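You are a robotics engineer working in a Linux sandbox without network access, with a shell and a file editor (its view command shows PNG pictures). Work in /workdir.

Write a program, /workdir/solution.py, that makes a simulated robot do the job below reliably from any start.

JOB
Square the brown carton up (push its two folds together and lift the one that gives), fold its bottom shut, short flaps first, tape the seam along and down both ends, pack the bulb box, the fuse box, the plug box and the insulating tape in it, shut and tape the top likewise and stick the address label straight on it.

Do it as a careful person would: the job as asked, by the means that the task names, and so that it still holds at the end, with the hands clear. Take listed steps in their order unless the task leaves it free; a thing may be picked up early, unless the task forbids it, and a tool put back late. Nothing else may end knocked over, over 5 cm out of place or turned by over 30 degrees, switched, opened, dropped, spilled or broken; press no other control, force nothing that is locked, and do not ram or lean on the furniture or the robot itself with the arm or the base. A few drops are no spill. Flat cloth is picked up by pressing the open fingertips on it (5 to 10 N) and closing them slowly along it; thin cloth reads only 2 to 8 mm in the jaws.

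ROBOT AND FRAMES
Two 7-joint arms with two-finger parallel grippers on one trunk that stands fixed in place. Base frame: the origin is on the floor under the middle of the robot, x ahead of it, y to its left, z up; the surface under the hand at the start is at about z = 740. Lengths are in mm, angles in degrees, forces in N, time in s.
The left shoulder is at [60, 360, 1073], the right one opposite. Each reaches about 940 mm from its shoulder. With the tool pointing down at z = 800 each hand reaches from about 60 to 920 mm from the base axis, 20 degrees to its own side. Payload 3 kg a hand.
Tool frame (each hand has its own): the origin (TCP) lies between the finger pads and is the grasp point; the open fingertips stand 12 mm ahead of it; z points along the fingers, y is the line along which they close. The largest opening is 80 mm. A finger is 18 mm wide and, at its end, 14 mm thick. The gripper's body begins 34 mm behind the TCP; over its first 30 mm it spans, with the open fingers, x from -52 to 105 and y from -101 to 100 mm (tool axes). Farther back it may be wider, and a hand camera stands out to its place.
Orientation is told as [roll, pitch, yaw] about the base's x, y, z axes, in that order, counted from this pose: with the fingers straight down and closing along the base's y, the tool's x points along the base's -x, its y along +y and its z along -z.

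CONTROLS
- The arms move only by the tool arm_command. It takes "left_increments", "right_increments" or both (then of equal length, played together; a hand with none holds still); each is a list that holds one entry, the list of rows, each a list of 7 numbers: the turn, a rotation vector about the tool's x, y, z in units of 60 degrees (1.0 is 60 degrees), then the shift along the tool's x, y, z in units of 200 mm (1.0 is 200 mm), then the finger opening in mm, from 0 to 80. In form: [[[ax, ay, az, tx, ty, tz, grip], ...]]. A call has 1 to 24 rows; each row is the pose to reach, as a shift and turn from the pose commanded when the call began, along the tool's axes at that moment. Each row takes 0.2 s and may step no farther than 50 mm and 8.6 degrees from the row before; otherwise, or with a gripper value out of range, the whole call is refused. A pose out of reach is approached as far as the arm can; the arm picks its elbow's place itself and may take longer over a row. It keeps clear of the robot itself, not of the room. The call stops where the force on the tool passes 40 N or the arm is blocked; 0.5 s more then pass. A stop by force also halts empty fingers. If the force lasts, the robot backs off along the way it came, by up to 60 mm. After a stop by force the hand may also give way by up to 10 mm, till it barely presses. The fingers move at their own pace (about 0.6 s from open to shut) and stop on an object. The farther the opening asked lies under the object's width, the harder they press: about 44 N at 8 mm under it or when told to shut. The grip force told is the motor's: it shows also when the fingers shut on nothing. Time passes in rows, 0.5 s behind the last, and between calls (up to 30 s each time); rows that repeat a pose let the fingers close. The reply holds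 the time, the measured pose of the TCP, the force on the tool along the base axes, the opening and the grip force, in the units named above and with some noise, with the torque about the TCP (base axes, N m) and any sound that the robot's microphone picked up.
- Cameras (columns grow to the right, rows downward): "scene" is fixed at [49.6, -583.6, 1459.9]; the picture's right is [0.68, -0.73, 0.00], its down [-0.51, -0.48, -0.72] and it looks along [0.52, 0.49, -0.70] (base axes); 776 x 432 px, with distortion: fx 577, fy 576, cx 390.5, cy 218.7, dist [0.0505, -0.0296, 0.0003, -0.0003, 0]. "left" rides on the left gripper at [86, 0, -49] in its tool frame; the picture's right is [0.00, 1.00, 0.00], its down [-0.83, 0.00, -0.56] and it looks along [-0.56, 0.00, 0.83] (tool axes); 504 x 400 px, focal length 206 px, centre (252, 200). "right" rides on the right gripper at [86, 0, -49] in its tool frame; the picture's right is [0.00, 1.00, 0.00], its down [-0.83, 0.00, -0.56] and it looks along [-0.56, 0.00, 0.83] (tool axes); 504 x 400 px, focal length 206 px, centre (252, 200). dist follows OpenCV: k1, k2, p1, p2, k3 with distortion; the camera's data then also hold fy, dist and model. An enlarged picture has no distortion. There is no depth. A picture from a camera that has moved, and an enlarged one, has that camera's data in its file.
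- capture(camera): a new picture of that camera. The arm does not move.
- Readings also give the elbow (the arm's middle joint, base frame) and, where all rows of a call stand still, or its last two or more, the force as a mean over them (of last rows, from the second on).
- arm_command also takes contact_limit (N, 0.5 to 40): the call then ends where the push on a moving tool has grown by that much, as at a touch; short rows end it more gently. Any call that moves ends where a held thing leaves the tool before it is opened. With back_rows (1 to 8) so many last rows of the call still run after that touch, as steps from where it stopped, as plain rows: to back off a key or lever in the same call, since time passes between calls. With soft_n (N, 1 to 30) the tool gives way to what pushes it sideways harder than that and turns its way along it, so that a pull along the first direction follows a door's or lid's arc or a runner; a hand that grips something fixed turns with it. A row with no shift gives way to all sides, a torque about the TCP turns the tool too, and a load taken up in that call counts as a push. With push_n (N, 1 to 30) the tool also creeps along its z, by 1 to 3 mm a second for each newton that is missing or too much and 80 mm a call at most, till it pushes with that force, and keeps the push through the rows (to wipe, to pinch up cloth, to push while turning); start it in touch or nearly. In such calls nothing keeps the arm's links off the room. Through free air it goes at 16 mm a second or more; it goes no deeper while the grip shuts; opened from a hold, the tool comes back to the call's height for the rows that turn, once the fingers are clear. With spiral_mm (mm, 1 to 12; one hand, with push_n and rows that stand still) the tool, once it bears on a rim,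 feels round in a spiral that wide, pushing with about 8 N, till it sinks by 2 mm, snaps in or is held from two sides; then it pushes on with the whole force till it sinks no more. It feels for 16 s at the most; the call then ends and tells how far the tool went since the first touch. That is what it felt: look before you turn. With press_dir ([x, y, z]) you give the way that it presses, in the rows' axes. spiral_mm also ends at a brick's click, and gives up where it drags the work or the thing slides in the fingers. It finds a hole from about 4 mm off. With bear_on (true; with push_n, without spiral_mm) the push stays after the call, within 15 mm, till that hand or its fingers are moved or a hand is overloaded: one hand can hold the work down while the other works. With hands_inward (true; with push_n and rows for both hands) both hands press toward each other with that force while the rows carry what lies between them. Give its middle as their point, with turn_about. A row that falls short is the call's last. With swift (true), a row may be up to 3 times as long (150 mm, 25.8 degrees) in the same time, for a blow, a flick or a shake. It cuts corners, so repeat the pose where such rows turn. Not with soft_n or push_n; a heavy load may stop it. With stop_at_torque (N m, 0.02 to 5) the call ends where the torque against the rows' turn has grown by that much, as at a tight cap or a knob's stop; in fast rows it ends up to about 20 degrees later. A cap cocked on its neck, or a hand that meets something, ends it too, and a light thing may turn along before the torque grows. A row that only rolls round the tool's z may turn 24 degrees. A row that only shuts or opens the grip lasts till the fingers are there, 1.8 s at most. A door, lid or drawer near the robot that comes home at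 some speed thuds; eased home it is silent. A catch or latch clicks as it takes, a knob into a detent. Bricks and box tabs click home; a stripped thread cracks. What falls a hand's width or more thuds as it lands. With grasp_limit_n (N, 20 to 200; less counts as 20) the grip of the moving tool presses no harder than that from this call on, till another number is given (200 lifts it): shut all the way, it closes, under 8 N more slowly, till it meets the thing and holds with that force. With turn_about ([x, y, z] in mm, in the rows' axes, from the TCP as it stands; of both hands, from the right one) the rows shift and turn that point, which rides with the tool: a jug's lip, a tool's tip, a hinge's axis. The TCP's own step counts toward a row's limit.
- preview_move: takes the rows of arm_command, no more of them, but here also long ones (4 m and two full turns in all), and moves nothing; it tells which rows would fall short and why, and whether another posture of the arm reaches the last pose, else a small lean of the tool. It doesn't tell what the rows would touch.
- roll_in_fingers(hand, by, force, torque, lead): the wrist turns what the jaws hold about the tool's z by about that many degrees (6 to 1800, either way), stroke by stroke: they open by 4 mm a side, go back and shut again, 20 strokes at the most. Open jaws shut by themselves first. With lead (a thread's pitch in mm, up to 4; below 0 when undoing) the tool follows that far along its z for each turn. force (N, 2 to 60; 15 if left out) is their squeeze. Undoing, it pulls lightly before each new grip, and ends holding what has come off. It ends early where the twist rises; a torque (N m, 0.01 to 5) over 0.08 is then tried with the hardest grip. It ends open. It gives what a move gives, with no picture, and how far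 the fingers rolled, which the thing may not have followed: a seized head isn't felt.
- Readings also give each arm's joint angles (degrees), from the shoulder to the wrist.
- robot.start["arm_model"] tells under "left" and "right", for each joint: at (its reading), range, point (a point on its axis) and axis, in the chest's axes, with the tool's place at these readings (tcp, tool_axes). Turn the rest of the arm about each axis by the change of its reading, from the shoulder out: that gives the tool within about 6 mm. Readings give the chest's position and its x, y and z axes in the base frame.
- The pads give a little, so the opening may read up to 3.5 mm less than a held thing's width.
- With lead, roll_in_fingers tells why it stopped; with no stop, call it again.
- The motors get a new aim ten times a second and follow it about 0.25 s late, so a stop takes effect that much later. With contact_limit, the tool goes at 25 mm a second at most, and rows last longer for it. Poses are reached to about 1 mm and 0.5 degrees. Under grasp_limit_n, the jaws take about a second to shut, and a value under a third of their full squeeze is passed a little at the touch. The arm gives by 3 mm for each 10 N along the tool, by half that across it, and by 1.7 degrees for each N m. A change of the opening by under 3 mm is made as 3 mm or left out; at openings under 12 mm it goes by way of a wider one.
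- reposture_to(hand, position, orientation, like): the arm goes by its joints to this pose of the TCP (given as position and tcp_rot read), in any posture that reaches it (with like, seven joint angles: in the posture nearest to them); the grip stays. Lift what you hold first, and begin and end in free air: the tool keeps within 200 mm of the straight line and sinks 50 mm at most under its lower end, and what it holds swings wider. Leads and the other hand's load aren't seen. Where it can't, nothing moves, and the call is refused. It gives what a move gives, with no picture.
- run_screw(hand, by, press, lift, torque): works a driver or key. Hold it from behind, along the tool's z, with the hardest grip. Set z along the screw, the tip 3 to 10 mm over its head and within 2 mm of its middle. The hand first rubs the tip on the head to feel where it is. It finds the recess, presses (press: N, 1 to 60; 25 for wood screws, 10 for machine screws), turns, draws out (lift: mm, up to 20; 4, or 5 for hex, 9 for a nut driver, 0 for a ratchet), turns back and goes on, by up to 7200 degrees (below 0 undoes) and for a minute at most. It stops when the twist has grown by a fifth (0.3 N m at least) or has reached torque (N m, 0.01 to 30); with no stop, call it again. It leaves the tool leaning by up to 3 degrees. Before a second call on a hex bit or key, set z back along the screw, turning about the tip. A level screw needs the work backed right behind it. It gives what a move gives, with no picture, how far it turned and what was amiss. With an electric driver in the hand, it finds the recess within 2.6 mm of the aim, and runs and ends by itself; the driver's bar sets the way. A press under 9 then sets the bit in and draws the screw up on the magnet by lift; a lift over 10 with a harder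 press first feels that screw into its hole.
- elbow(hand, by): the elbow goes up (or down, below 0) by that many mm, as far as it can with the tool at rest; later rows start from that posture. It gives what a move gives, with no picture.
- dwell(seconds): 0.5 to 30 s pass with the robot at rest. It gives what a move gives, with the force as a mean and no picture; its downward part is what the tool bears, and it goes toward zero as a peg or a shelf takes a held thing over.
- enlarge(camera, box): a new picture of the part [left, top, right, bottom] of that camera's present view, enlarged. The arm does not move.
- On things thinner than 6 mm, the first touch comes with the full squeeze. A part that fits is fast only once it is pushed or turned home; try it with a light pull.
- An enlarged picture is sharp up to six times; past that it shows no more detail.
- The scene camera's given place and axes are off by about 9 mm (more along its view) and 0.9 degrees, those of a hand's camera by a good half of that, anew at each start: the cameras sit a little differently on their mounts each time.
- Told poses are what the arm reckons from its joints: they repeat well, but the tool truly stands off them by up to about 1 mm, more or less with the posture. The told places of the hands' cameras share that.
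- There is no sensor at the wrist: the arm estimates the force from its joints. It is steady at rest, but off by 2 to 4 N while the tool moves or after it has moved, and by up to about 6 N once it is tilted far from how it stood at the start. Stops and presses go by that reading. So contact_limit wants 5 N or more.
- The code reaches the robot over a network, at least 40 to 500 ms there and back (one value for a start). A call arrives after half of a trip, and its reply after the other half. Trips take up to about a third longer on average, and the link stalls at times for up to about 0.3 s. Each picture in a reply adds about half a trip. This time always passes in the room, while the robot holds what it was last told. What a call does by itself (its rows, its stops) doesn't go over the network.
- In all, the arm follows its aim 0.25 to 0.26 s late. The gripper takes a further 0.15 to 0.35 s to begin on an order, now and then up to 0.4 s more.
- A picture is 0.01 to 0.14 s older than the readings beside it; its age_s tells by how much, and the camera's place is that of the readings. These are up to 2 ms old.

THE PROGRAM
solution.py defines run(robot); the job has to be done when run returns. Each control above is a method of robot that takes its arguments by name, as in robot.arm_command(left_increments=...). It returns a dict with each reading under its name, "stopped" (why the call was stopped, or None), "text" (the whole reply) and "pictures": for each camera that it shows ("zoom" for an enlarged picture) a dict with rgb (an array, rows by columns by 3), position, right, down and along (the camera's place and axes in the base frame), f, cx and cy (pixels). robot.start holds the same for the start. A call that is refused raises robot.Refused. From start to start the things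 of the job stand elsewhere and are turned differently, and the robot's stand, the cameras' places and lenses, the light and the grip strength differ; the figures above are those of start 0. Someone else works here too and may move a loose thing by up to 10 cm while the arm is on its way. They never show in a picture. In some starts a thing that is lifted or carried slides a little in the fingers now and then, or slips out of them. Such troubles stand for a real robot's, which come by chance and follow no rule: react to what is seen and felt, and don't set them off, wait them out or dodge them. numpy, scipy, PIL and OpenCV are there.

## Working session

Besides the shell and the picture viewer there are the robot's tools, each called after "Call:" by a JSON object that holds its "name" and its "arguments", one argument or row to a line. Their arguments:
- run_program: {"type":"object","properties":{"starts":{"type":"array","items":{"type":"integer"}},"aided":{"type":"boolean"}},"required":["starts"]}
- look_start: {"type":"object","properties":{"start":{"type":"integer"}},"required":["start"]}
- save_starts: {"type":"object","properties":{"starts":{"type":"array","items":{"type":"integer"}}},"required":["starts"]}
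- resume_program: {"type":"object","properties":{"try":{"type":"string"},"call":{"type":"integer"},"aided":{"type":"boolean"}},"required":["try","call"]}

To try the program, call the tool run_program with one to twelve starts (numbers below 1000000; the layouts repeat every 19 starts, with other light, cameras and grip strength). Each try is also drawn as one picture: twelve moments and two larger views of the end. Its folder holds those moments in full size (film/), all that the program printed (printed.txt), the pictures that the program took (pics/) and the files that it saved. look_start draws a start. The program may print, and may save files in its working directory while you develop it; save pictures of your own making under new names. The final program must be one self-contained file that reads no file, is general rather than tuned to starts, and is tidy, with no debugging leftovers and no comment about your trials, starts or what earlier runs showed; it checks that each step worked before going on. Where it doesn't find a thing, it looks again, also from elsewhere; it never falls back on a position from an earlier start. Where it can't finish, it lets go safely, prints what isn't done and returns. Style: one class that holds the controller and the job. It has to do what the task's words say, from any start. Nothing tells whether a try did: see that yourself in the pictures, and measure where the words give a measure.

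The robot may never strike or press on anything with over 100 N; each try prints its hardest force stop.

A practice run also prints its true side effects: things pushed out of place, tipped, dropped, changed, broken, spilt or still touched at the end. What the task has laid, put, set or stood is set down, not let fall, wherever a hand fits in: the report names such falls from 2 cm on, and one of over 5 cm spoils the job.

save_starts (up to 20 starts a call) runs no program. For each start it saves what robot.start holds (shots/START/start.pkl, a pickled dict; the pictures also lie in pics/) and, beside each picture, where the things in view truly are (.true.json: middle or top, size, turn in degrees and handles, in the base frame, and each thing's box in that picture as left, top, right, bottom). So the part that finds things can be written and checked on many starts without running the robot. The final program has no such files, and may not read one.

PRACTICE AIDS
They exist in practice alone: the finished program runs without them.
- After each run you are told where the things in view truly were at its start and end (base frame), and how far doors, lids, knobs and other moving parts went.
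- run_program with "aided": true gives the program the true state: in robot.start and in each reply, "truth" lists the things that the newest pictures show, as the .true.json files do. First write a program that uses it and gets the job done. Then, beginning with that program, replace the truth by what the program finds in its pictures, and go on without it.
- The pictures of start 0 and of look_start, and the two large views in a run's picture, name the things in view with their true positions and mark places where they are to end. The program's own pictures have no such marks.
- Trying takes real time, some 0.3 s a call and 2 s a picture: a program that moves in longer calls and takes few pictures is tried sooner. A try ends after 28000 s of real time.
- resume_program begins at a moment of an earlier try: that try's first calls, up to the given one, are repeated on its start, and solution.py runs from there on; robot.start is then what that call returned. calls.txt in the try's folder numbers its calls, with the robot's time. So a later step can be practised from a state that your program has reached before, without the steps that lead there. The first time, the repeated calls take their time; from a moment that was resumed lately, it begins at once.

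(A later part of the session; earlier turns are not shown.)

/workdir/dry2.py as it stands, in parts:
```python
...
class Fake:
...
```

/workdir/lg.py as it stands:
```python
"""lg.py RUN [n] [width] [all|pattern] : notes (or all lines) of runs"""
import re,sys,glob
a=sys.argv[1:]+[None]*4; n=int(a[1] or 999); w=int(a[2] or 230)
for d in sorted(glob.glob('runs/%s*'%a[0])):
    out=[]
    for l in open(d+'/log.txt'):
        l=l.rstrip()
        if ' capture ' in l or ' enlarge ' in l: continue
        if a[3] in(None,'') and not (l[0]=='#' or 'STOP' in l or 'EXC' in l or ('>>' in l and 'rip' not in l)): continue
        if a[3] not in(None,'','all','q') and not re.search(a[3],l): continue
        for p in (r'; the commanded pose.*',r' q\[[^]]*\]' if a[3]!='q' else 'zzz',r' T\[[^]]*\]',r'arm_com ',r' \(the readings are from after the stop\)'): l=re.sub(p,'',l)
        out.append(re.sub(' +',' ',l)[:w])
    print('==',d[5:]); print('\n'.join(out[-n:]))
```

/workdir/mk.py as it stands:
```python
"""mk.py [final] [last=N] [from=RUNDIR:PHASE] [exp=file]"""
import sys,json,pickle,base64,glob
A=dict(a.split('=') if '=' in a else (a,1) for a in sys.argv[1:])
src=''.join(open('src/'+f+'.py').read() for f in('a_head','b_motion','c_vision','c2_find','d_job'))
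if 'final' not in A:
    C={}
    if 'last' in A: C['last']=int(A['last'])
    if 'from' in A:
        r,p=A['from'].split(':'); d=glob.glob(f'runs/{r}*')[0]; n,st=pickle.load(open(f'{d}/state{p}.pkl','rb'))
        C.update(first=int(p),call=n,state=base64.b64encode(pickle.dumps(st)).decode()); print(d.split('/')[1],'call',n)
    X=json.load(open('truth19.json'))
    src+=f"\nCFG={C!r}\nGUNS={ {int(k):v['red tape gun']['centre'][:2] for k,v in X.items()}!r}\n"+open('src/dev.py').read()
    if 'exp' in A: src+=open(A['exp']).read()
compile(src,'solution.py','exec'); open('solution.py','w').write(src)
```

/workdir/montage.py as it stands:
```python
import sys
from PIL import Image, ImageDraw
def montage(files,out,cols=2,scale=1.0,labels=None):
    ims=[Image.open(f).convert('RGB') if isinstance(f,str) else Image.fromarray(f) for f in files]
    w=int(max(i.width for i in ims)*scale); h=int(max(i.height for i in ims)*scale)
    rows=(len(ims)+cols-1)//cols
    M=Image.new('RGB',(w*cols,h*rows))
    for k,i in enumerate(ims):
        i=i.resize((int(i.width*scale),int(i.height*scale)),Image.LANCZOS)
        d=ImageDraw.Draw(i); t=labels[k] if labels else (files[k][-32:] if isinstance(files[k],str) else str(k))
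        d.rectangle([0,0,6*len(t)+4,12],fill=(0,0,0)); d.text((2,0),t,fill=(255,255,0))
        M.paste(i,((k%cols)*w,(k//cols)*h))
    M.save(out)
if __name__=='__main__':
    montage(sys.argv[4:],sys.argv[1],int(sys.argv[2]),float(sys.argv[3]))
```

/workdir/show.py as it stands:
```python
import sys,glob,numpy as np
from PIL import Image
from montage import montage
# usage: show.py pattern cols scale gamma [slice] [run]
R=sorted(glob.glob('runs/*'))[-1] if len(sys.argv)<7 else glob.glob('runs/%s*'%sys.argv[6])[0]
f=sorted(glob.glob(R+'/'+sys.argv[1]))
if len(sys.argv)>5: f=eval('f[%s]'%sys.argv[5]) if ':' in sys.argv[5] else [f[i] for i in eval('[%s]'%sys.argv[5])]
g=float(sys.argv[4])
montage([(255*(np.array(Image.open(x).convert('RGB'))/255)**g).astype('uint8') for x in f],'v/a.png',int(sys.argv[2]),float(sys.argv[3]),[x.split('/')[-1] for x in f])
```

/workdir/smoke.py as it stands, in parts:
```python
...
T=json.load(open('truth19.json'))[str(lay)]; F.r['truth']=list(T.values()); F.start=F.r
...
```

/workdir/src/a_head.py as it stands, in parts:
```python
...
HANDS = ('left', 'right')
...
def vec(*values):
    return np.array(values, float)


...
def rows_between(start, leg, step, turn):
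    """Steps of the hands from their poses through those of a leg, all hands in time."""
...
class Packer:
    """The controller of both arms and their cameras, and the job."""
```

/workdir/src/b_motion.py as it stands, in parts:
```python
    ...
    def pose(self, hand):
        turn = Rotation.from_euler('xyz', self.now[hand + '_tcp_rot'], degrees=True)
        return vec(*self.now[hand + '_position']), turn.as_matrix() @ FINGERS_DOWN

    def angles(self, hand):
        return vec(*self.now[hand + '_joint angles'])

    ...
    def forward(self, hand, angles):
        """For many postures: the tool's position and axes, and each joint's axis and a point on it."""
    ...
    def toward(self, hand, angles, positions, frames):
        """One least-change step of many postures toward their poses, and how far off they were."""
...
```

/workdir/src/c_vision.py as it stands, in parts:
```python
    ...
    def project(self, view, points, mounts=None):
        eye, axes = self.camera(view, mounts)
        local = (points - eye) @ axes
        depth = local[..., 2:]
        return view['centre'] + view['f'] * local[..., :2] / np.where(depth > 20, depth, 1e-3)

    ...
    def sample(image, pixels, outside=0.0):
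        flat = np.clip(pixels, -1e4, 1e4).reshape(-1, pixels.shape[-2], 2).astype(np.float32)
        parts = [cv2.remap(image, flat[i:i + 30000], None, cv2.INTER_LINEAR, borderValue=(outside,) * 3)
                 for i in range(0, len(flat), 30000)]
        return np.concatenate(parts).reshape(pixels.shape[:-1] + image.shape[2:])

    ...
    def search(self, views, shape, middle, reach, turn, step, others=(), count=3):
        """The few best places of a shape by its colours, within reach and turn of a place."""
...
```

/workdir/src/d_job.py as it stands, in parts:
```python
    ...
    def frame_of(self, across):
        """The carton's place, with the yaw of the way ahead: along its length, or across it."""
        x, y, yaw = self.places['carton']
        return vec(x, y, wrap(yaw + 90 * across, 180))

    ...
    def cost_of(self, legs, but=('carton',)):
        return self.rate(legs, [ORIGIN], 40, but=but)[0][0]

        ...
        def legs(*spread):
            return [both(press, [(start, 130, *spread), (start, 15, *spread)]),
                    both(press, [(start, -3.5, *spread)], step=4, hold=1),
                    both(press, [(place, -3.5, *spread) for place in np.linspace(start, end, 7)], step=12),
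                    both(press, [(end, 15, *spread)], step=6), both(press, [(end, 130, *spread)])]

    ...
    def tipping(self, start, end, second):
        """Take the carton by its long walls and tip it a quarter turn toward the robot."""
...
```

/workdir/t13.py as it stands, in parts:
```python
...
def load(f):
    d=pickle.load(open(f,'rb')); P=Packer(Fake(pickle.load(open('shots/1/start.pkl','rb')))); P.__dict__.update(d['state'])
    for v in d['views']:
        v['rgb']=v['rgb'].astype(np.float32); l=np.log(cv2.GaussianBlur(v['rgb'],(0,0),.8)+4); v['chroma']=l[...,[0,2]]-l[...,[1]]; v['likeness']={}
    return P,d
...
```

```bash
cd /workdir && cat t14.py; cat > t16.py <<'E'
from dry2 import *
np.set_printoptions(precision=0)
for st,end in ((15,(420,-204.6,30)),(6,None),(1,None),(5,(516,-225.1,30))):
    F=Fake(pickle.load(open(f'shots/{st}/start.pkl','rb'))); P=Packer(F)
    n,S=pickle.load(open(f'runs/072_start{st}/state5.pkl','rb')); P.__dict__.update(S)
    import re
    L=open(f'runs/072_start{st}/log.txt').read().split('PHASE 5')[1]
    end=vec(*map(float,re.search(r'station \[([^]]*)\]',L).group(1).split()))
    start=P.frame_of(False); legs=P.tipping(start,end,0)
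    print(st,start,end,P.cost_of(legs))
    qs=[(l.split()[0],re.search(r'\|l .*?q\[([^]]*)\]',l).group(1)) for l in L.split('\n')[:22] if '|l' in l]
    i=[k for k,l in enumerate([l for l in L.split('\n')[:22] if '|l' in l]) if 'arm_com' in l][0]
    print(' real',[x[1] for x in qs[i-1:i+7]])
    q=vec(*map(float,qs[i-1][1].split()))[None]; last={'left':legs[0]['left'][0]}; o=[]
    for leg in legs:
        rows=rows_between(last,{'left':leg['left']},15,4)['left']; last={'left':rows[-1]}; m=0
        for p,a,_ in rows:
            for _ in range(3): q,off=P.toward('left',q,p[None],a[None])
            m=max(m,q[0,4])
        o.append((q[0],int(m)))
    print(' pred',*o)
E
python3 t16.py 2>&1 | grep -v -i gimbal | sed 's/\. / /g; s/\.\]/]/g; s/  */ /g; s/array//g'
```

```text
from dry2 import *
np.set_printoptions(precision=1)
F=Fake(pickle.load(open('shots/2/start.pkl','rb'))); P=F.P=Dry(F); P.out=[]
n,st=pickle.load(open('runs/064_start2/state6.pkl','rb')); P.__dict__.update(st); P.expect(None,vec(583.7,-164.3,-1.7),-2.3,(-50,3,-50,1))
for name in GOODS:
  for w in P.packings(name,P.places[name])[:3]:
    r=w[3]; pts=r[0]+hand_points(r[2])@r[1].T; pts=pts[np.abs(pts[:,0]-584)<95]
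    g=[gaps(pts+UP*np.arange(0,100,3.)[:,None,None],placed(carton_shape('upright',0,(a,3,a,1)),P.places['carton'])).min() for a in (-50,-60,-70,-78)]
    print(name,round(w[0]),w[1],r[0],roll_pitch_yaw(r[1]@FINGERS_DOWN),r[2],np.array(g))
15 [ 436 -233 42] [ 420 -205 30] 7.9283579092662135
 real ['-46 -35 95 137 140 56 26', '-60 -43 112 135 150 64 20', '-63 -45 113 131 149 63 22', '-43 -58 112 118 160 8 -39']
 pred (([-59., -44., 111., 135., 150., 64., 20]), 150) (([-63., -46., 113., 130., 150., 63., 22]), 150) (([-33., -88., 108., 122., 142., 17., -0]), 149) (([-33., -89., 108., 121., 143., 17., -0]), 143) (([-30., -89., 109., 125., 145., 18., -1]), 145) (([-20., -55., 82., 144., 124., 34., 4]), 143)
6 [ 448 -208 40] [ 448 -208 40] 8.439749013581913
 real ['-48 -34 93 139 135 62 24', '-64 -42 111 137 145 69 18', '-66 -44 112 133 144 69 21', '-48 -67 116 108 147 -3 -18', '-49 -70 117 106 150 -6 -23', '-50 -71 117 105 154 -6 -25', '-50 -71 117 105 154 -5 -25']
 pred (([-63., -42., 111., 137., 145., 69., 19]), 145) (([-66., -45., 113., 132., 145., 68., 21]), 145) (([-42., -81., 114., 113., 122., 3., 17]), 144) (([-43., -82., 114., 113., 123., 4., 17]), 123) (([-39., -83., 114., 116., 126., 4., 16]), 126) (([-24., -52., 89., 137., 121., 20., 13]), 124)
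1 [ 444 -229 40] [ 495 -231 30] 7.357167743489483
 real ['-55 -20 104 135 133 50 16', '-68 -36 118 134 144 62 14', '-71 -39 119 130 143 62 17', '-48 -79 108 112 143 18 -11', '-48 -83 108 111 144 16 -12', '-48 -84 109 110 146 16 -12', '-47 -80 110 113 153 16 -21', '-46 -68 111 115 159 10 -38']
 pred (([-69., -36., 118., 133., 144., 62., 14]), 144) (([-71., -39., 120., 129., 144., 62., 16]), 144) (([-48., -83., 108., 110., 146., 16., -13]), 145) (([-48., -84., 109., 110., 147., 16., -13]), 147) (([-45., -84., 108., 114., 149., 18., -14]), 149) (([-38., -45., 91., 132., 122., 31., -5]), 148)
5 [ 483 -199 41] [ 516 -225 30] 7.066146062983278
 real ['-58 -26 100 135 131 57 20', '-72 -39 116 134 142 67 16', '-75 -41 117 130 141 67 19', '-50 -82 107 112 143 21 -9', '-50 -85 107 111 144 19 -10', '-50 -86 108 110 145 19 -10', '-47 -85 108 114 150 20 -15', '-44 -30 97 128 122 22 -16']
 pred (([-72., -38., 116., 134., 142., 67., 16]), 141) (([-75., -41., 117., 129., 142., 66., 18]), 142) (([-50., -85., 107., 110., 146., 19., -12]), 145) (([-50., -87., 108., 110., 147., 19., -12]), 147) (([-47., -87., 107., 114., 149., 21., -13]), 149) (([-41., -50., 90., 131., 122., 37., -3]), 148)
```

```bash
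cd /workdir && cat > x5.py <<'E'
class Exp(Dev):
    def run(s):
        s.aim={h:(*s.pose(h),80) for h in HANDS}
        start=s.frame_of(False); out=[]
        for x,y,a in itertools.product((410,450,490),(-130,-200,-270),(0,20,40)):
            legs=s.tipping(start,vec(x,y,a),0)[2:]
            arg={}
            for h in HANDS:
                o,f,_=s.aim[h]; path=[p for l in legs for p in l[h]]
                arg[h+'_increments']=[[[*(np.degrees(Rotation.from_matrix(f.T@ax).as_rotvec())/60).tolist(),*((p-o)@f/200).tolist(),80.] for p,ax,_ in path]]
            r=s.L._r.preview_move(**arg); out.append(((x,y,a),r['text'],arg,s.angles('left'),s.angles('right'),s.aim))
        pickle.dump(out,open('prev.pkl','wb')); print(out[0][1][:600])
E
python3 mk.py from=072_start6:5 exp=x5.py; cat smoke.py | head -20
```

```text
072_start6 call 244
"""smoke.py RUN CALL : runs solution.py (dev build) on a kinematic fake robot from the joint angles at that call"""
import sys,re,glob,os,pickle,json
from dry2 import *
d=glob.glob(f'runs/{sys.argv[1]}*')[0]; n=int(sys.argv[2]); lay=int(d.split('start')[1])%19
st=pickle.load(open(f'shots/{lay}/start.pkl','rb')); F=Fake(st); P0=Packer(F)
for l in open(d+'/log.txt'):
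    if l[0]!='#' and int(l.split()[0])<=n:
        for h,q in re.findall(r'\|([lr]) \[.*?q\[([^]]*)\]',l):
            h='left' if h=='l' else 'right'; q=vec(*map(float,q.split())); p,R,_,_=P0.forward(h,q[None]); F.put(h,q,p[0],R[0])
T=json.load(open('truth19.json'))[str(lay)]; F.r['truth']=list(T.values()); F.start=F.r
pic=st['pictures']['left']
F.capture=lambda camera:dict(text='',pictures={camera:pic},truth=F.r['truth']); F.enlarge=lambda camera,box:dict(text='',pictures={'zoom':pic},truth=F.r['truth'])
G={}; exec(open('solution.py').read(),G); os.makedirs('/tmp/sm',exist_ok=True); os.chdir('/tmp/sm')
C=G.get('Exp',G['Dev'])
class S(C):
    def measure_carton(s,*a): return True
    def find_near(s,*a): return 0
    def measure_gun(s,*a): return True
P=F.P=S(F); P.run(); print('ok calls',F.n,'bad',F.bad)
```

Call:
{"name": "resume_program", "arguments": {
  "try": "072_start6",
  "call": 251,
  "aided": true
}}

```text
start 6: the program ran to its end; ended at 571 s after 27 calls; force stops 0; side effects: parcel is still touched; parcel back is still touched; picture: runs/073_start6/film.png
truly, at the start (base frame, mm): brown carton middle [387.0, -90.0, 742.0], turned -94.0 degrees; bulb box middle [397.0, 98.0, 760.0], turned 47.0 degrees; brown carton inside top [343.0, -87.0, 818.0], turned -94.0 degrees; fuse box middle [360.0, 204.0, 752.0], turned 7.0 degrees; plug box middle [449.0, 198.0, 760.0], turned 91.0 degrees; insulating tape middle [556.0, 58.0, 749.0], turned -54.0 degrees; address label middle [544.0, 194.0, 815.0], turned -80.0 degrees; carton leaflet middle [786.0, -145.0, 873.0], turned -94.0 degrees; label feeder middle [570.0, 199.0, 777.0], turned -80.0 degrees; brown carton back top flap middle [464.0, -247.0, 751.0], turned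 to 0.0 degrees (shut 90.0, open 0.0); brown carton front top flap middle [476.0, -97.0, 742.0], turned to 0.0 degrees (shut 90.0, open 0.0); brown carton left top flap middle [474.0, -62.0, 748.0], turned to 0.0 degrees (shut 90.0, open 0.0); box file middle [813.0, 165.0, 890.0], turned -88.0 degrees; twine spool middle [788.0, -475.0, 779.0], turned 90.0 degrees; red tape gun middle [503.0, -487.0, 769.0], turned 8.0 degrees; brown carton back wall middle [376.0, -240.0, 751.0], turned to 178.0 degrees (shut 90.0, open 0.0)
truly, at the end (base frame, mm): brown carton middle [401.0, -148.0, 866.0], turned -140.0 degrees; bulb box middle [397.0, 98.0, 760.0], turned 47.0 degrees; brown carton inside top [450.0, -207.0, 911.0], turned -140.0 degrees; fuse box middle [360.0, 204.0, 752.0], turned 7.0 degrees; plug box middle [449.0, 198.0, 760.0], turned 91.0 degrees; insulating tape middle [556.0, 58.0, 749.0], turned -54.0 degrees; address label middle [544.0, 194.0, 815.0], turned -80.0 degrees; brown carton front bottom flap middle [425.0, -177.0, 917.0], turned to 90.3 degrees (shut 90.0, open 0.0); brown carton back bottom flap middle [470.0, -241.0, 918.0], turned to 90.0 degrees (shut 90.0, open 0.0); brown carton back wall middle [494.0, -270.0, 867.0], turned to 92.6 degrees (shut 90.0, open 0.0); brown carton left bottom flap middle [503.0, -160.0, 913.0], turned to 90.0 degrees (shut 90.0, open 0.0); brown carton left wall middle [533.0, -137.0, 867.0], turned to 87.4 degrees (shut 90.0, open 0.0); brown carton right bottom flap middle [392.0, -257.0, 913.0], turned to 91.0 degrees (shut 90.0, open 0.0); brown carton front top flap middle [401.0, -149.0, 778.0], turned to 1.0 degrees (shut 90.0, open 0.0); brown carton back top flap middle [494.0, -270.0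, 778.0], turned to 0.5 degrees (shut 90.0, open 0.0); brown carton right wall middle [362.0, -281.0, 867.0], turned to 87.4 degrees (shut 90.0, open 0.0)
truly, parts that move: brown carton back top flap turns from 90 (shut) to 0 (open) degrees: 0 at the start, 0 to 1.3 on the way, 0.5 at the end; brown carton front top flap turns from 90 (shut) to 0 (open) degrees: 0 at the start, 0 to 2.3 on the way, 1 at the end; brown carton left top flap turns from 90 (shut) to 0 (open) degrees: 0 at the start, 0 to 0 on the way, 0 at the end; brown carton back wall turns from 90 (shut) to 0 (open) degrees: 178 at the start, 46.1 to 178 on the way, 92.6 at the end; brown carton left wall turns from 90 (shut) to 0 (open) degrees: 2 at the start, 2 to 133.9 on the way, 87.4 at the end; brown carton back bottom flap turns from 90 (shut) to 0 (open) degrees: 0 at the start, -0.2 to 90 on the way, 90 at the end; brown carton front bottom flap turns from 90 (shut) to 0 (open) degrees: 0 at the start, 0 to 90.3 on the way, 90.3 at the end; brown carton left bottom flap turns from 90 (shut) to 0 (open) degrees: 0 at the start, 0 to 147 on the way, 90 at the end
right hand would fall short: row 18 (row 18: joint 5, 6 at its end (1 is at the shoulder); short by 48.0 mm and 11.0 degrees; another posture of the arm reaches the last pose)
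```

```bash
cd /workdir && python3 - <<'E'
import pickle,re
for e,t,*_ in pickle.load(open('runs/073_start6/prev.pkl','rb')):
    t=re.sub(r' hand would fall short| \(1 is at the shoulder\)|another posture of the arm reaches the last pose|the arm would |row \d+: ','',t.replace('\n',' / '))
    print(e,t[:230])
E
```

```text
(410, -130, 0) right: row 18 (joint 5, 6 at its end; short by 48.0 mm and 11.0 degrees; )
(410, -130, 20) left: row 13, 14, 15, 16, 17 (meet the robot's body; short by 24.0 mm and 8.0 degrees; )
(410, -130, 40) left: row 12, 13, 14, 15, 16, 17, 18 (meet the robot's body; short by 20.0 mm and 7.0 degrees; )
(410, -200, 0) right: row 13, 14, 17, 18 (joint 4 at its end; short by 9.0 mm and 3.0 degrees; )
(410, -200, 20) left: row 13, 14, 15, 16, 17 (meet the robot's body; short by 22.0 mm and 7.0 degrees; )
(410, -200, 40) left: row 12, 13, 14, 15, 16, 17, 18 (meet the robot's body; short by 9.0 mm and 3.0 degrees; )
(410, -270, 0) every row is in reach
(410, -270, 20) left: row 13, 14, 15, 16, 17 (meet the robot's body; short by 10.0 mm and 3.0 degrees; )
(410, -270, 40) left: row 13 (meet the other arm; short by 14.0 mm and 4.0 degrees; ) / right: row 13 (meet the other arm; short by 14.0 mm and 4.0 degrees; )
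(450, -130, 0) every row is in reach
(450, -130, 20) left: row 13, 14, 15, 16, 17 (meet the robot's body; short by 10.0 mm and 3.0 degrees; )
(450, -130, 40) left: row 13, 14, 15, 16, 17, 18 (meet the robot's body; short by 23.0 mm and 8.0 degrees; )
(450, -200, 0) every row is in reach
(450, -200, 20) left: row 13, 14, 15, 16, 17 (meet the robot's body; short by 6.0 mm and 2.0 degrees; )
(450, -200, 40) left: row 16, 17, 18 (meet the robot's body; short by 20.0 mm and 0.0 degrees; )
(450, -270, 0) every row is in reach
(450, -270, 20) left: row 17 (meet the robot's body; short by 36.0 mm and 0.0 degrees; )
(450, -270, 40) left: row 17 (meet the other arm; short by 7.0 mm and 0.0 degrees; ) / right: row 17 (meet the other arm; short by 25.0 mm and 0.0 degrees; )
(490, -130, 0) every row is in reach
(490, -130, 20) left: row 16, 17 (meet the robot's body; short by 19.0 mm and 0.0 degrees; )
(490, -130, 40) left: row 16, 17, 18 (meet the robot's body; short by 20.0 mm and 0.0 degrees; )
(490, -200, 0) every row is in reach
(490, -200, 20) every row is in reach
(490, -200, 40) left: row 17 (meet the robot's body; short by 22.0 mm and 0.0 degrees; )
(490, -270, 0) every row is in reach
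(490, -270, 20) every row is in reach
(490, -270, 40) left: row 17 (meet the robot's body; short by 6.0 mm and 0.0 degrees; )
```

```bash
cd /workdir && cat > t16.py <<'E'
from dry2 import *
import re
F=Fake(pickle.load(open(f'shots/6/start.pkl','rb'))); P=Packer(F)
for e,t,arg,ql,qr,aim in pickle.load(open('runs/073_start6/prev.pkl','rb')):
    if 'other' in t or 'right' in t: continue
    m=re.search(r'short: row ([\d, ]+)',t); bad=[int(x) for x in m.group(1).split(',')] if m else []
    o,f,_=aim['left']; q=ql[None]; R=[]
    for a in arg['left_increments'][0]:
        a=vec(*a); p=o+f@a[3:6]*200; A=f@Rotation.from_rotvec(np.radians(a[:3]*60)).as_matrix()
        for _ in range(6): q,off=P.toward('left',q,p[None],A[None])
        j=P.forward('left',q)[3][0]; R.append((q[0],j[3],j[5]))
    ks=[bad[0]-2,bad[0]-1] if bad else [16]
    for k in ks: print(e,'BAD' if k+1 in bad else 'ok ',k+1,*R[k])
E
python3 t16.py 2>&1 | grep -v -i gimbal | sed 's/\. / /g; s/\.\]/]/g; s/  */ /g; s/array//g'
```

```text
(410, -270, 0) ok 17 [-32 -77 101 137 156 52 -41] [-163 128 1127] [ 178 -31 1018]
(450, -130, 0) ok 17 [-34 -69 97 157 155 69 -55] [-142 125 1176] [ 225 100 1037]
(450, -200, 0) ok 17 [-35 -73 99 146 156 62 -49] [-142 116 1153] [ 221 34 1029]
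(450, -270, 0) ok 17 [-39 -77 101 135 155 56 -43] [-133 103 1130] [ 219 -33 1021]
(490, -130, 0) ok 17 [-43 -69 97 152 152 73 -57] [-102 96 1177] [ 266 99 1040]
(490, -200, 0) ok 17 [-43 -73 100 142 154 66 -50] [-106 91 1154] [ 262 33 1031]
(490, -200, 20) ok 17 [-34 -84 102 134 154 36 -24] [-159 119 1091] [186 -44 996]
(490, -270, 0) ok 17 [-46 -77 101 131 154 59 -44] [-100 81 1130] [ 260 -34 1023]
(490, -270, 20) ok 17 [-39 -86 103 121 149 30 -16] [-137 99 1076] [ 185 -107 986]
```

```bash
cd /workdir && sed -i "s/if 'other' in t or/if 'other arm' in t or/" t16.py && python3 t16.py 2>&1 | grep -v -i gimbal | sed 's/\. / /g; s/\.\]/]/g; s/  */ /g; s/array//g'
```

```text
(410, -130, 20) ok 12 [-27 -78 102 142 154 37 -20] [-184 148 1124] [ 157 -10 1008]
(410, -130, 20) BAD 13 [-24 -84 106 142 161 35 -25] [-197 158 1081] [144 -5 973]
(410, -130, 40) ok 11 [-30 -71 105 132 136 16 7] [-165 137 1155] [ 137 -68 1011]
(410, -130, 40) BAD 12 [-29 -76 108 130 137 12 7] [-174 138 1124] [123 -72 976]
(410, -200, 20) ok 12 [-32 -80 103 131 149 32 -14] [-166 127 1111] [ 156 -69 1000]
(410, -200, 20) BAD 13 [-30 -87 106 130 155 30 -18] [-176 135 1067] [143 -69 964]
(410, -200, 40) ok 11 [-36 -71 108 122 128 11 16] [-140 115 1154] [ 137 -118 1003]
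(410, -200, 40) BAD 12 [-37 -74 112 119 125 6 17] [-144 111 1131] [ 124 -124 967]
(410, -270, 0) ok 17 [-32 -77 101 137 156 52 -41] [-163 128 1127] [ 178 -31 1018]
(410, -270, 20) ok 12 [-37 -82 104 119 143 27 -7] [-143 105 1099] [ 156 -126 991]
(410, -270, 20) BAD 13 [-36 -89 105 116 148 24 -10] [-149 109 1057] [ 144 -132 954]
(450, -130, 0) ok 17 [-34 -69 97 157 155 69 -55] [-142 125 1176] [ 225 100 1037]
(450, -130, 20) ok 12 [-33 -78 102 140 153 41 -23] [-157 122 1125] [ 194 -12 1011]
(450, -130, 20) BAD 13 [-31 -84 105 140 161 39 -29] [-169 127 1083] [184 -8 977]
(450, -130, 40) ok 12 [-34 -78 107 129 139 16 4] [-155 117 1113] [160 -74 978]
(450, -130, 40) BAD 13 [-34 -84 110 127 140 12 4] [-160 119 1078] [151 -76 939]
(450, -200, 0) ok 17 [-35 -73 99 146 156 62 -49] [-142 116 1153] [ 221 34 1029]
(450, -200, 20) ok 12 [-37 -80 103 129 150 35 -16] [-142 106 1110] [ 193 -71 1003]
(450, -200, 20) BAD 13 [-36 -87 105 128 156 33 -21] [-150 110 1067] [183 -72 967]
(450, -200, 40) ok 15 [-42 -83 113 114 126 4 15] [-126 92 1081] [ 153 -132 919]
(450, -200, 40) BAD 16 [-38 -83 113 117 128 5 14] [-143 104 1080] [ 140 -117 920]
(450, -270, 0) ok 17 [-39 -77 101 135 155 56 -43] [-133 103 1130] [ 219 -33 1021]
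(450, -270, 20) ok 16 [-39 -90 105 118 152 28 -14] [-136 100 1049] [ 176 -117 949]
(450, -270, 20) BAD 17 [-33 -85 103 123 148 27 -13] [-162 120 1079] [ 145 -105 983]
(490, -130, 0) ok 17 [-43 -69 97 152 152 73 -57] [-102 96 1177] [ 266 99 1040]
(490, -130, 20) ok 15 [-39 -85 106 136 162 43 -32] [-136 99 1080] [225 -10 971]
(490, -130, 20) BAD 16 [-37 -84 106 140 163 44 -33] [-146 107 1082] [218 9 973]
(490, -130, 40) ok 15 [-39 -88 109 124 143 16 1] [-135 99 1058] [191 -80 932]
(490, -130, 40) BAD 16 [-36 -88 110 127 145 16 0] [-150 110 1059] [178 -65 933]
(490, -200, 0) ok 17 [-43 -73 100 142 154 66 -50] [-106 91 1154] [ 262 33 1031]
(490, -200, 20) ok 17 [-34 -84 102 134 154 36 -24] [-159 119 1091] [186 -44 996]
(490, -200, 40) ok 16 [-43 -86 111 115 131 9 11] [-121 88 1065] [ 179 -121 922]
(490, -200, 40) BAD 17 [-39 -78 111 119 124 5 13] [-138 103 1111] [ 147 -119 956]
(490, -270, 0) ok 17 [-46 -77 101 131 154 59 -44] [-100 81 1130] [ 260 -34 1023]
(490, -270, 20) ok 17 [-39 -86 103 121 149 30 -16] [-137 99 1076] [ 185 -107 986]
(490, -270, 40) ok 16 [-51 -82 116 104 108 1 30] [ -82 66 1080] [ 185 -166 910]
(490, -270, 40) BAD 17 [-47 -73 117 110 93 -3 39] [ -98 80 1128] [ 157 -153 942]
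```

```bash
cd /workdir && grep -a -E '^34[3-6] ' runs/072_start8/log.txt | cut -c1-500; tail -5 runs/072_start8/calls.txt | cut -c1-200; cat runs/072_start8/printed.txt; grep -a -h -B2 -A1 'left the tool' runs/0[0-6]*/log.txt | cut -c1-330; grep -a -h 'thud' runs/*/log.txt | cut -c1-250
```

```text
343 arm_com t716 {'grasp_limit_n': 20}  |r [549 33 758] [0 25 154] F[1 -1 1] T[0.17 0.08 -0.08] w52.9 g21 q[26 43 16 108 -65 37 -61]
344 arm_com t718   |r [548 33 975] [0 25 154] F[2 -2 -1] T[0.06 0.16 -0.14] w52.9 g0 q[19 18 26 113 -43 50 -82]
345 repostu t719  STOP stopped (right hand): the held thing left the tool; the commanded pose is now the measured one |r [548 33 975] [0 25 154] F[2 -2 -1] T[0.06 0.15 -0.14] w0.0 g16 q[19 18 26 113 -43 50 -82] >>heard: thud / stopped (right hand): the held thing left the tool; the commanded pose is now the measured one
341 711.8 s arm_command
342 713.9 s arm_command
343 716.1 s arm_command
344 718.3 s arm_command
345 719.2 s reposture_to
Stopped: a move was stopped: stopped (right hand): the held thing left the tool; the commanded pose is now the measured one. Not done: packing, folding the top, taping the top, labelling, end.
1 arm_com t896.7  stopped in row 16 (right hand): the held thing left the tool; the commanded pose is now the measured one |r [472.6 -599.4 1112.9] [10.3 4.7 9.6] F[0.1 -0.5 0.6] T[-0.01 0.0 0.03] w0.0 g26 q[-111 66 111 114 -49 102 2] >>heard: thud / stops so far: 3, the hardest at 48 N / stopped in row 16 (right hand): the held
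# ABORT
1 arm_com t896.7  stopped in row 16 (right hand): the held thing left the tool; the commanded pose is now the measured one |r [472.6 -599.4 1112.9] [10.3 4.7 9.6] F[0.1 -0.5 0.6] T[-0.01 0.0 0.03] w0.0 g26 q[-111 66 111 114 -49 102 2] >>heard: thud /
345 repostu t719  STOP stopped (right hand): the held thing left the tool; the commanded pose is now the measured one |r [548 33 975] [0 25 154] F[2 -2 -1] T[0.06 0.15 -0.14] w0.0 g16 q[19 18 26 113 -43 50 -82] >>heard: thud / stopped (right hand): t
```

View /workdir/runs/072_start8/film.png

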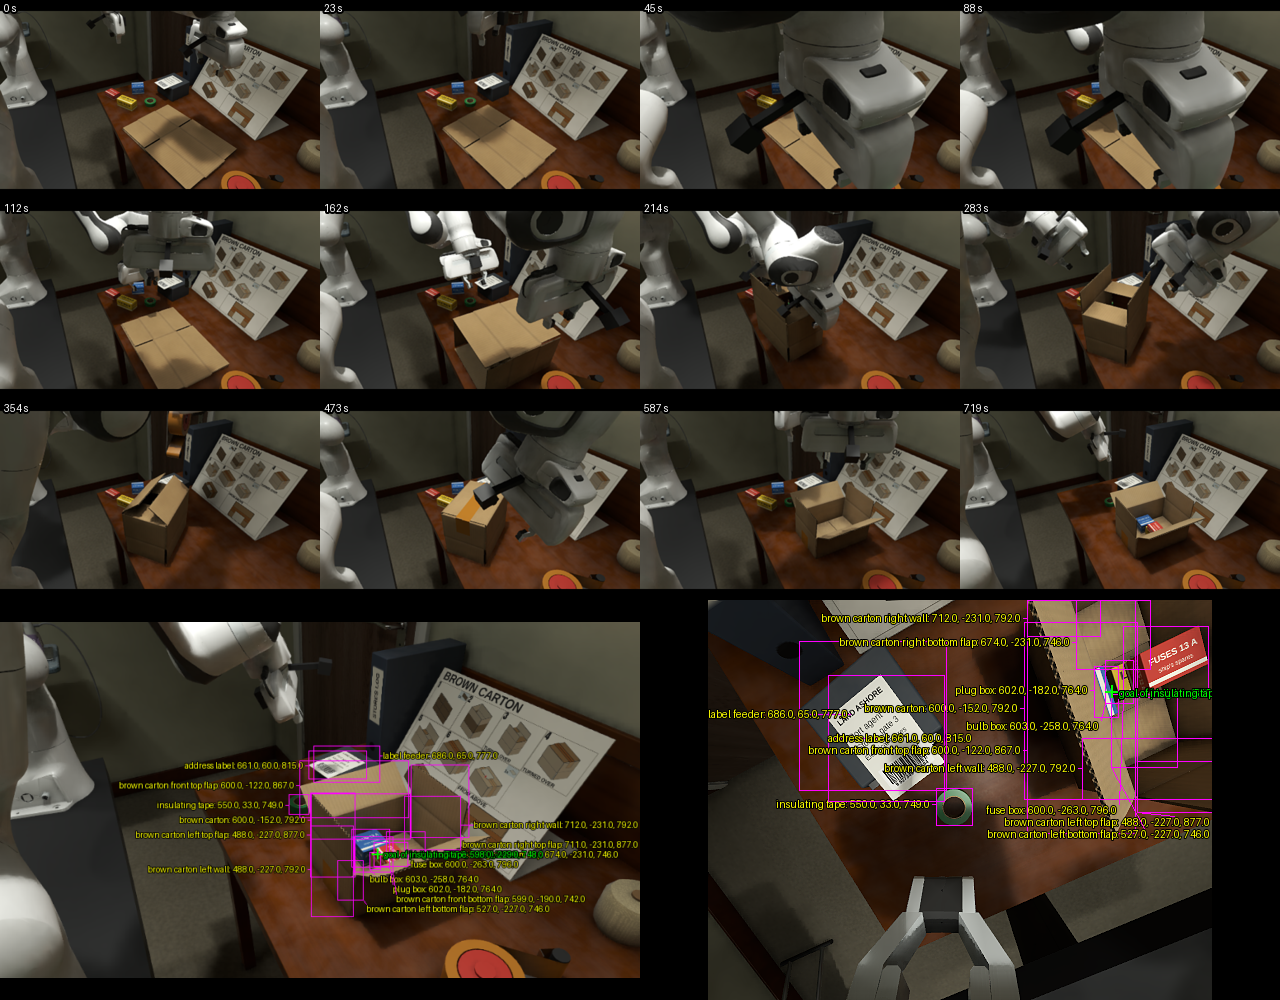

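```bash
cd /workdir && cat > t17.py <<'E'
from t13 import *
import glob
ims=[];names=[]
for f in sorted(glob.glob('runs/072_*/v*_tape.pkl')):
    P,d=load(f); v=d['views'][0]; o,A=d['origin'],d['axes']
    ys=np.arange(-70,71.); top=[(x,0) for x in np.arange(-20,113.)]; wall=[(113.5,-z) for z in np.arange(0,100.)]
    pts=np.array([[(x,y,z) for y in ys] for x,z in top+wall])@A.T+o
    px=P.project(v,pts); im=P.sample(v['rgb'],px); ch=P.sample(v['chroma'],px)
    a=(255*(im/255)**.6).astype('uint8'); c=np.clip((ch[...,0]-ch[...,1]-.3)*200,0,255).astype('uint8')
    ims.append(np.vstack([a,np.dstack([c]*3)])); names.append(f[14:-9])
    D=ch[...,0]-ch[...,1]; mid=np.abs(ys)<15; side=(np.abs(ys)>34)&(np.abs(ys)<60)
    dd=np.median(D[:,mid],1)-np.median(D[:,side],1)
    print(names[-1],v['hand'][0],'top',np.round(100*dd[5:133:16]).astype(int),'wall',np.round(100*dd[133::6]).astype(int))
montage(ims,'v/a.png',7,1.2,names)
E
python3 t17.py 2>&1 | grep -v -i gimbal
```

```text
1/v245 l top [89 89 87 86 85 83 81 81] wall [47 85 54 56 59 64 63 61 59 54 29  1 -1  0 -2  0  2]
1/v250 r top [123 124  93  89  88  87  84  82] wall [27 92 81 77 73 72 75 78 81 76 44  4  0 -1 -1  3  1]
15/v246 l top [91 88 87 86 84 83 82 83] wall [38 66 15 17 19 30 41 44 45 42 22  5  2  4  5  1  1]
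15/v251 r top [119 119  93  90  87  85  84  82] wall [ 33  65 112 101  98  99 102 103 103  97  55  11  -2  -2  -2  -1  -1]
2/v234 l top [90 88 88 86 85 83 83 82] wall [18 74 50 51 51 57 65 78 85 94 54  3 -1 -3 -1  0  2]
2/v239 r top [125 125  92  87  86  83  79  76] wall [46 82 87 81 79 80 60 13  1  1  0  0  0  1 -2  0 -3]
5/v230 l top [91 91 90 90 88 86 85 84] wall [36 61 16 12 23 34 35 44 48 47 32  2  0  0  1  0  8]
5/v235 r top [97 95 96 93 92 90 85 80] wall [ 13 102 101  98 101  97  98  17   1   1   1  -2   0   0   0   0   3]
5/v525 r top [125 124  88  85  81  74  62  48] wall [24 84 62 55 55 53 44 34 36 31 25 48 70 66 70 69 72]
5/v529 r top [130 127  94  90  88  84  81  77] wall [ 71 113 122  41   2   1   5  36  87  91  91  90  89  90  94 100  85]
6/v239 l top [91 90 87 88 86 86 87 88] wall [ 62  50 -20 -18  -7   3  12  33  42  56  41   4  -1  -6  -6  -7  -6]
6/v244 r top [119 117  90  86  83  80  76  71] wall [ 36  58  86 112 108 109 109 111 111 107  78  23   2  -1  -1  -2  -1]
8/v233 l top [88 87 87 86 84 82 79 78] wall [33 76 52 55 67 76 76 84 88 84 37  0  0 -1  0 -1  1]
8/v239 r top [121 120  92  89  87  85  81  78] wall [ 8 69 82 73 68 69 68 68 65 60 45  9  0  0  0  0  0]
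```

View /workdir/v/a.png

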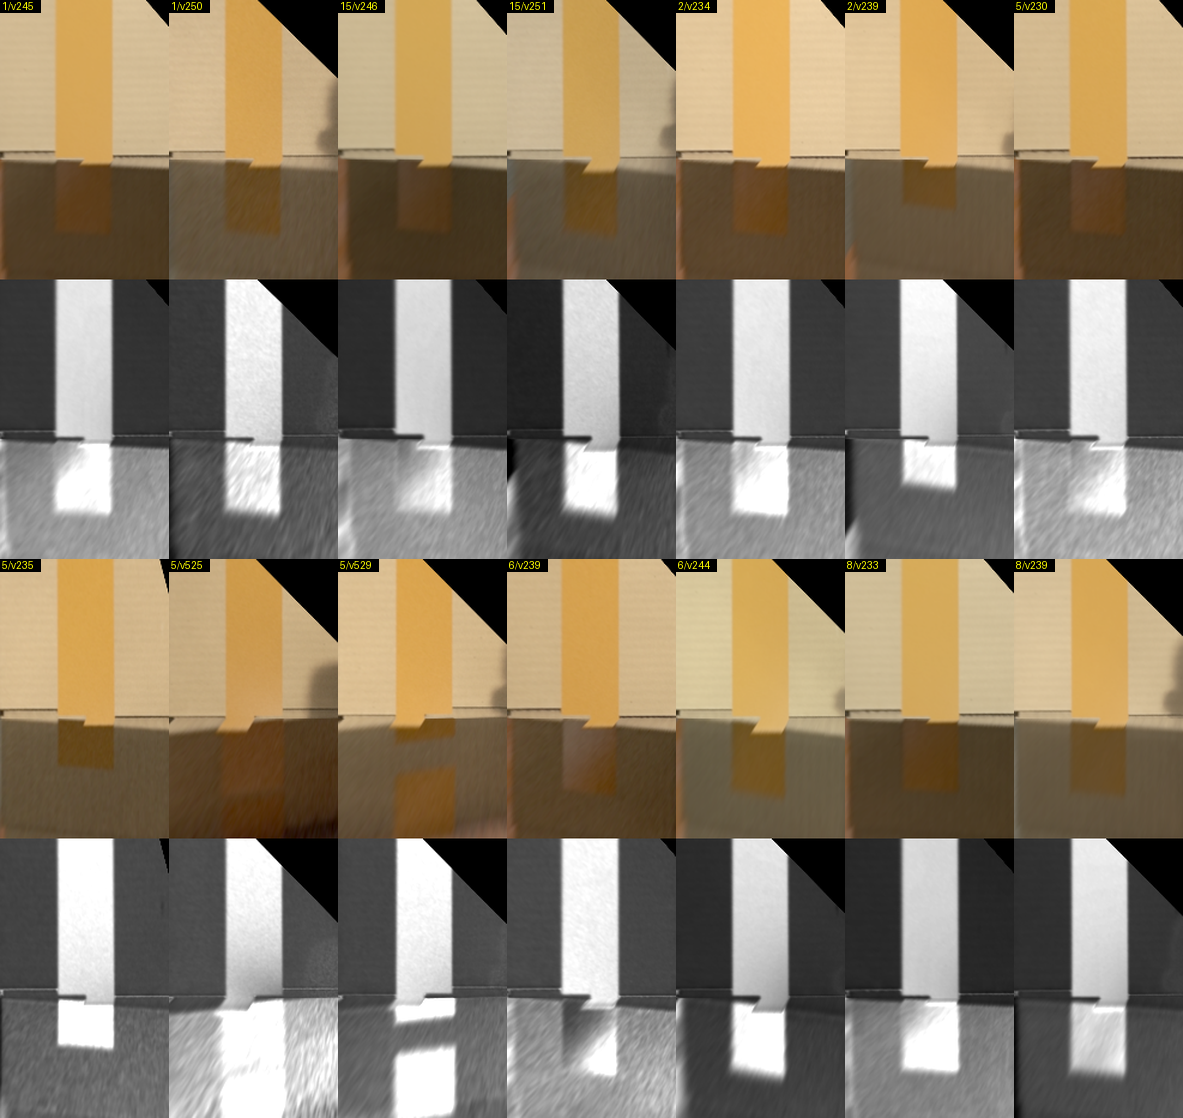

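```bash
cd /workdir && for s in 1 15 6 8 2 5; do echo == $s; grep -a -B4 -A0 'heard: snap' runs/072_start$s/log.txt | sed -E 's/ q\[[^]]*\]//; s/arm_com //' | cut -c1-170 | grep -v '^--' | awk 'NR%5!=0'; done
```

```text
== 1
214 t407   |l [494 -194 933] [0 -28 -60] F[2 1 7] T[-0.02 0.25 -0.02] w79.9 g0
215 t411   |r [225 -416 998] [84 17 22] F[-1 2 -3] T[-0.27 0.26 -0.03] w22.0 g21
216 t414   |r [233 -410 997] [84 5 23] F[-6 -2 -4] T[-0.56 0.48 0.06] w26.5 g21 >>heard: rip
217 t418   |r [234 -410 962] [85 5 23] F[-4 -1 -3] T[-0.53 0.52 0.13] w26.5 g21 >>heard: rip, rip
== 15
215 t429   |l [487 -197 932] [-1 -28 -60] F[1 0 8] T[-0.06 0.23 0.04] w80.1 g0
216 t433   |r [216 -417 997] [85 17 22] F[-1 0 -4] T[-0.34 0.26 -0.22] w22.1 g33
217 t436   |r [224 -411 997] [85 5 23] F[-7 -5 -5] T[-0.63 0.7 -0.12] w25.2 g33 >>heard: rip
218 t440   |r [224 -411 962] [85 5 23] F[-8 -5 -5] T[-0.67 0.67 -0.08] w25.2 g33 >>heard: rip, rip
== 6
209 t469   |l [498 -174 934] [0 -28 -61] F[1 1 10] T[0.25 -0.14 0.13] w80.0 g0
210 t473   |r [227 -391 997] [84 17 22] F[1 0 -2] T[-0.15 0.21 0.09] w22.1 g23
211 t477   |r [236 -384 997] [85 5 23] F[-4 -2 -3] T[-0.2 0.55 -0.02] w26.0 g29 >>heard: rip
212 t481   |r [235 -384 962] [85 5 23] F[-2 -2 -1] T[-0.35 0.35 0.26] w26.0 g30 >>heard: rip, rip
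== 8
203 t409   |l [532 -144 934] [0 -28 -60] F[3 0 10] T[0.08 0.36 0.11] w80.1 g0
204 t413   |r [265 -362 996] [84 17 22] F[-1 -1 -3] T[-0.25 0.39 -0.03] w21.9 g21
205 t416   |r [273 -356 996] [85 5 23] F[-4 -4 -4] T[-0.57 0.75 -0.04] w26.9 g21 >>heard: rip
206 t420   |r [273 -356 961] [85 5 23] F[-2 -6 -3] T[-0.5 0.72 0.04] w26.9 g21 >>heard: rip, rip
== 2
203 t403   |l [509 -174 933] [0 -28 -60] F[-1 0 9] T[0.18 -0.16 0.22] w80.0 g0
204 t407   |r [239 -396 997] [85 17 23] F[0 3 4] T[-0.91 -0.47 0.44] w22.1 g21
205 t410   |r [247 -391 998] [85 5 24] F[-3 -2 3] T[-1.11 0.16 0.3] w25.3 g24 >>heard: rip
206 t414   |r [248 -390 963] [85 5 24] F[-3 -2 4] T[-1.09 -0.07 0.26] w25.3 g24 >>heard: rip
== 5
200 t399   |l [531 -164 933] [0 -28 -60] F[1 1 9] T[-0.04 0.21 0.01] w80.0 g0
201 t403   |r [262 -386 996] [85 18 23] F[-1 0 -9] T[0.43 0.56 -0.29] w22.0 g24
202 t406   |r [270 -380 997] [84 5 24] F[-7 -5 -7] T[0.01 0.89 -0.32] w25.1 g26 >>heard: rip
203 t410   |r [271 -379 962] [85 5 24] F[-7 -5 -8] T[0.17 1.01 -0.42] w25.1 g26 >>heard: rip
492 t994   |l [580 -199 859] [0 -28 -70] F[0 2 9] T[0.07 -0.17 -0.12] w80.0 g0
493 t998   |r [278 -371 923] [84 17 13] F[-2 2 -6] T[0.37 0.3 -0.26] w22.0 g22
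494 t1001   |r [289 -365 924] [85 4 14] F[-1 1 -7] T[0.33 0.31 -0.25] w23.4 g28 >>heard: rip
495 t1005   |r [287 -365 890] [85 2 14] F[-5 -1 1] T[0.87 -0.54 -0.12] w22.8 g25
```

```bash
cd /workdir && python3 show.py 'pics/*zoom.png' 2 1.3 0.8 -2: 072_start5; python3 lg.py 072_start5 26 200 all | cut -c1-150; python3 - <<'E'
import pickle
s=pickle.load(open('shots/5/start.pkl','rb')); print([k for k in s])
E
```

```text
== 072_start5
532 repostu t1068 |l [557 60 933] [52 0 -91] F[0 2 2] w80.0 g0
533 repostu t1069 |r [415 -479 1054] [17 15 7] F[1 1 -3] w80.0 g0
534 repostu t1072 |r [331 -559 1130] [0 0 0] F[0 1 0] w80.0 g0
535 t1075 |l [573 59 826] [52 0 -91] F[1 2 1] w30.2 g0
536 t1078 |l [622 59 822] [52 0 -91] F[-1 1 1] w30.2 g0
537 t1079 |l [625 58 835] [52 0 -92] F[-4 2 1] w30.4 g1
538 t1081 |l [627 58 839] [52 0 -92] F[-3 0 7] w0.2 g38
539 t1085 |l [643 58 884] [52 0 -92] F[-2 2 0] w0.2 g38
540 t1088 |l [642 57 973] [52 0 -92] F[-1 0 -1] w0.2 g38
541 repostu t1090 |l [620 10 1133] [61 -12 -80] F[-1 4 2] w0.2 g38
542 repostu t1092 |l [597 -100 1081] [55 -10 -70] F[0 1 -1] w0.2 g39
543 repostu t1094 |l [492 -199 1002] [52 0 -62] F[-1 1 2] w0.2 g38
544 t1098 |l [492 -199 932] [52 0 -62] F[1 3 3] w0.2 g38
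545 t1103 |l [474 -210 876] [40 0 -62] F[0 1 3] w0.2 g38
546 t1104 |l [475 -210 876] [40 0 -62] F[-2 2 5] w0.2 g38
547 t1106 |l [475 -209 874] [40 0 -62] F[-1 0 -1] w12.2 g0
548 t1109 |l [452 -220 899] [40 0 -62] F[0 1 -1] w12.2 g0
549 t1111 |l [425 -235 964] [40 0 -62] F[-1 0 -1] w12.2 g0
550 repostu t1113 |l [459 -97 1086] [0 -1 -62] F[-1 0 -1] w12.2 g0
551 repostu t1115 |r [450 -346 1086] [0 -1 58] F[0 0 -2] w80.0 g0
552 t1117 |l [459 -97 1086] [0 0 -62] F[0 -1 0] w79.9 g0 |r [450 -345 1086] [0 -1 58] F[0 0 -2] w80.0 g0
# carton upright True [525.2 -223.8 28.1] moved [-0.9 -0.5 -0 ] err [-0.8 0.7 0.1] skew -2.3 [93 85 90 81] q0.77 W88/92/88 F90/90/90/90 z792.0 tilt90
# PHASE 10 end
555 repostu t1119 |l [528 312 1143] [8 3 -29] F[-1 0 -1] w79.9 g0
556 repostu t1120 |l [329 560 1130] [0 0 0] F[-1 0 -1] w79.9 g0
557 repostu t1122 |r [329 -561 1130] [0 0 0] F[-1 0 -2] w80.0 g0
['stopped', 'text', 'time', 'left_position', 'left_tcp_rot', 'left_force', 'left_torque', 'left_gripper_width', 'left_grip_force', 'left_joint angles', 'left_elbow', 'right_position', 'right_tcp_rot', 'right_force', 'right_torque', 'right_gripper_width', 'right_grip_force', 'right_joint angles', 'right_elbow', 'chest position', 'chest axes', 'pictures', 'arm_model']
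```

View /workdir/v/a.png

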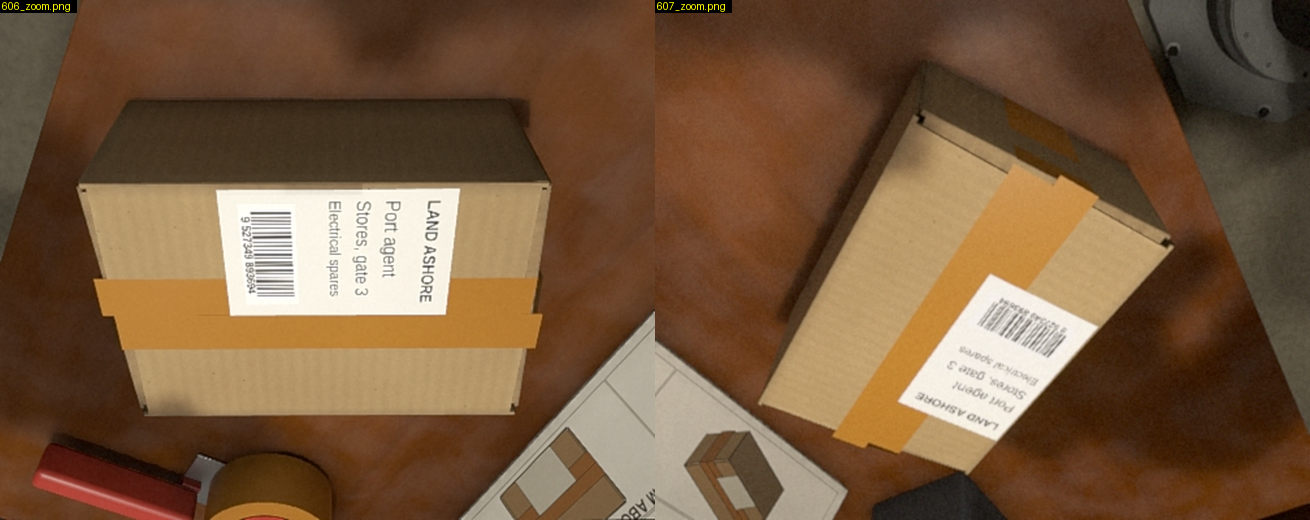

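```bash
cd /workdir && python3 - <<'E'
from PIL import Image
import numpy as np
a=Image.open('runs/072_start1/pics/283_zoom.png').convert('RGB'); w,h=a.size
c=a.crop((int(w*.66),int(h*.52),int(w*.95),int(h*.92))).resize((560,610),Image.LANCZOS)
f=Image.open('runs/072_start5/film.png').convert('RGB'); f=f.crop((0,600,640,1000)).resize((976,610),Image.LANCZOS)
o=Image.new('RGB',(1536,610)); o.paste(c,(0,0)); o.paste(f,(560,0)); o.save('v/a.png')
E
```

```text
Traceback (most recent call last):
  File "<stdin>", line 3, in <module>
FileNotFoundError: [Errno 2] No such file or directory: 'runs/072_start1/pics/283_zoom.png'
```

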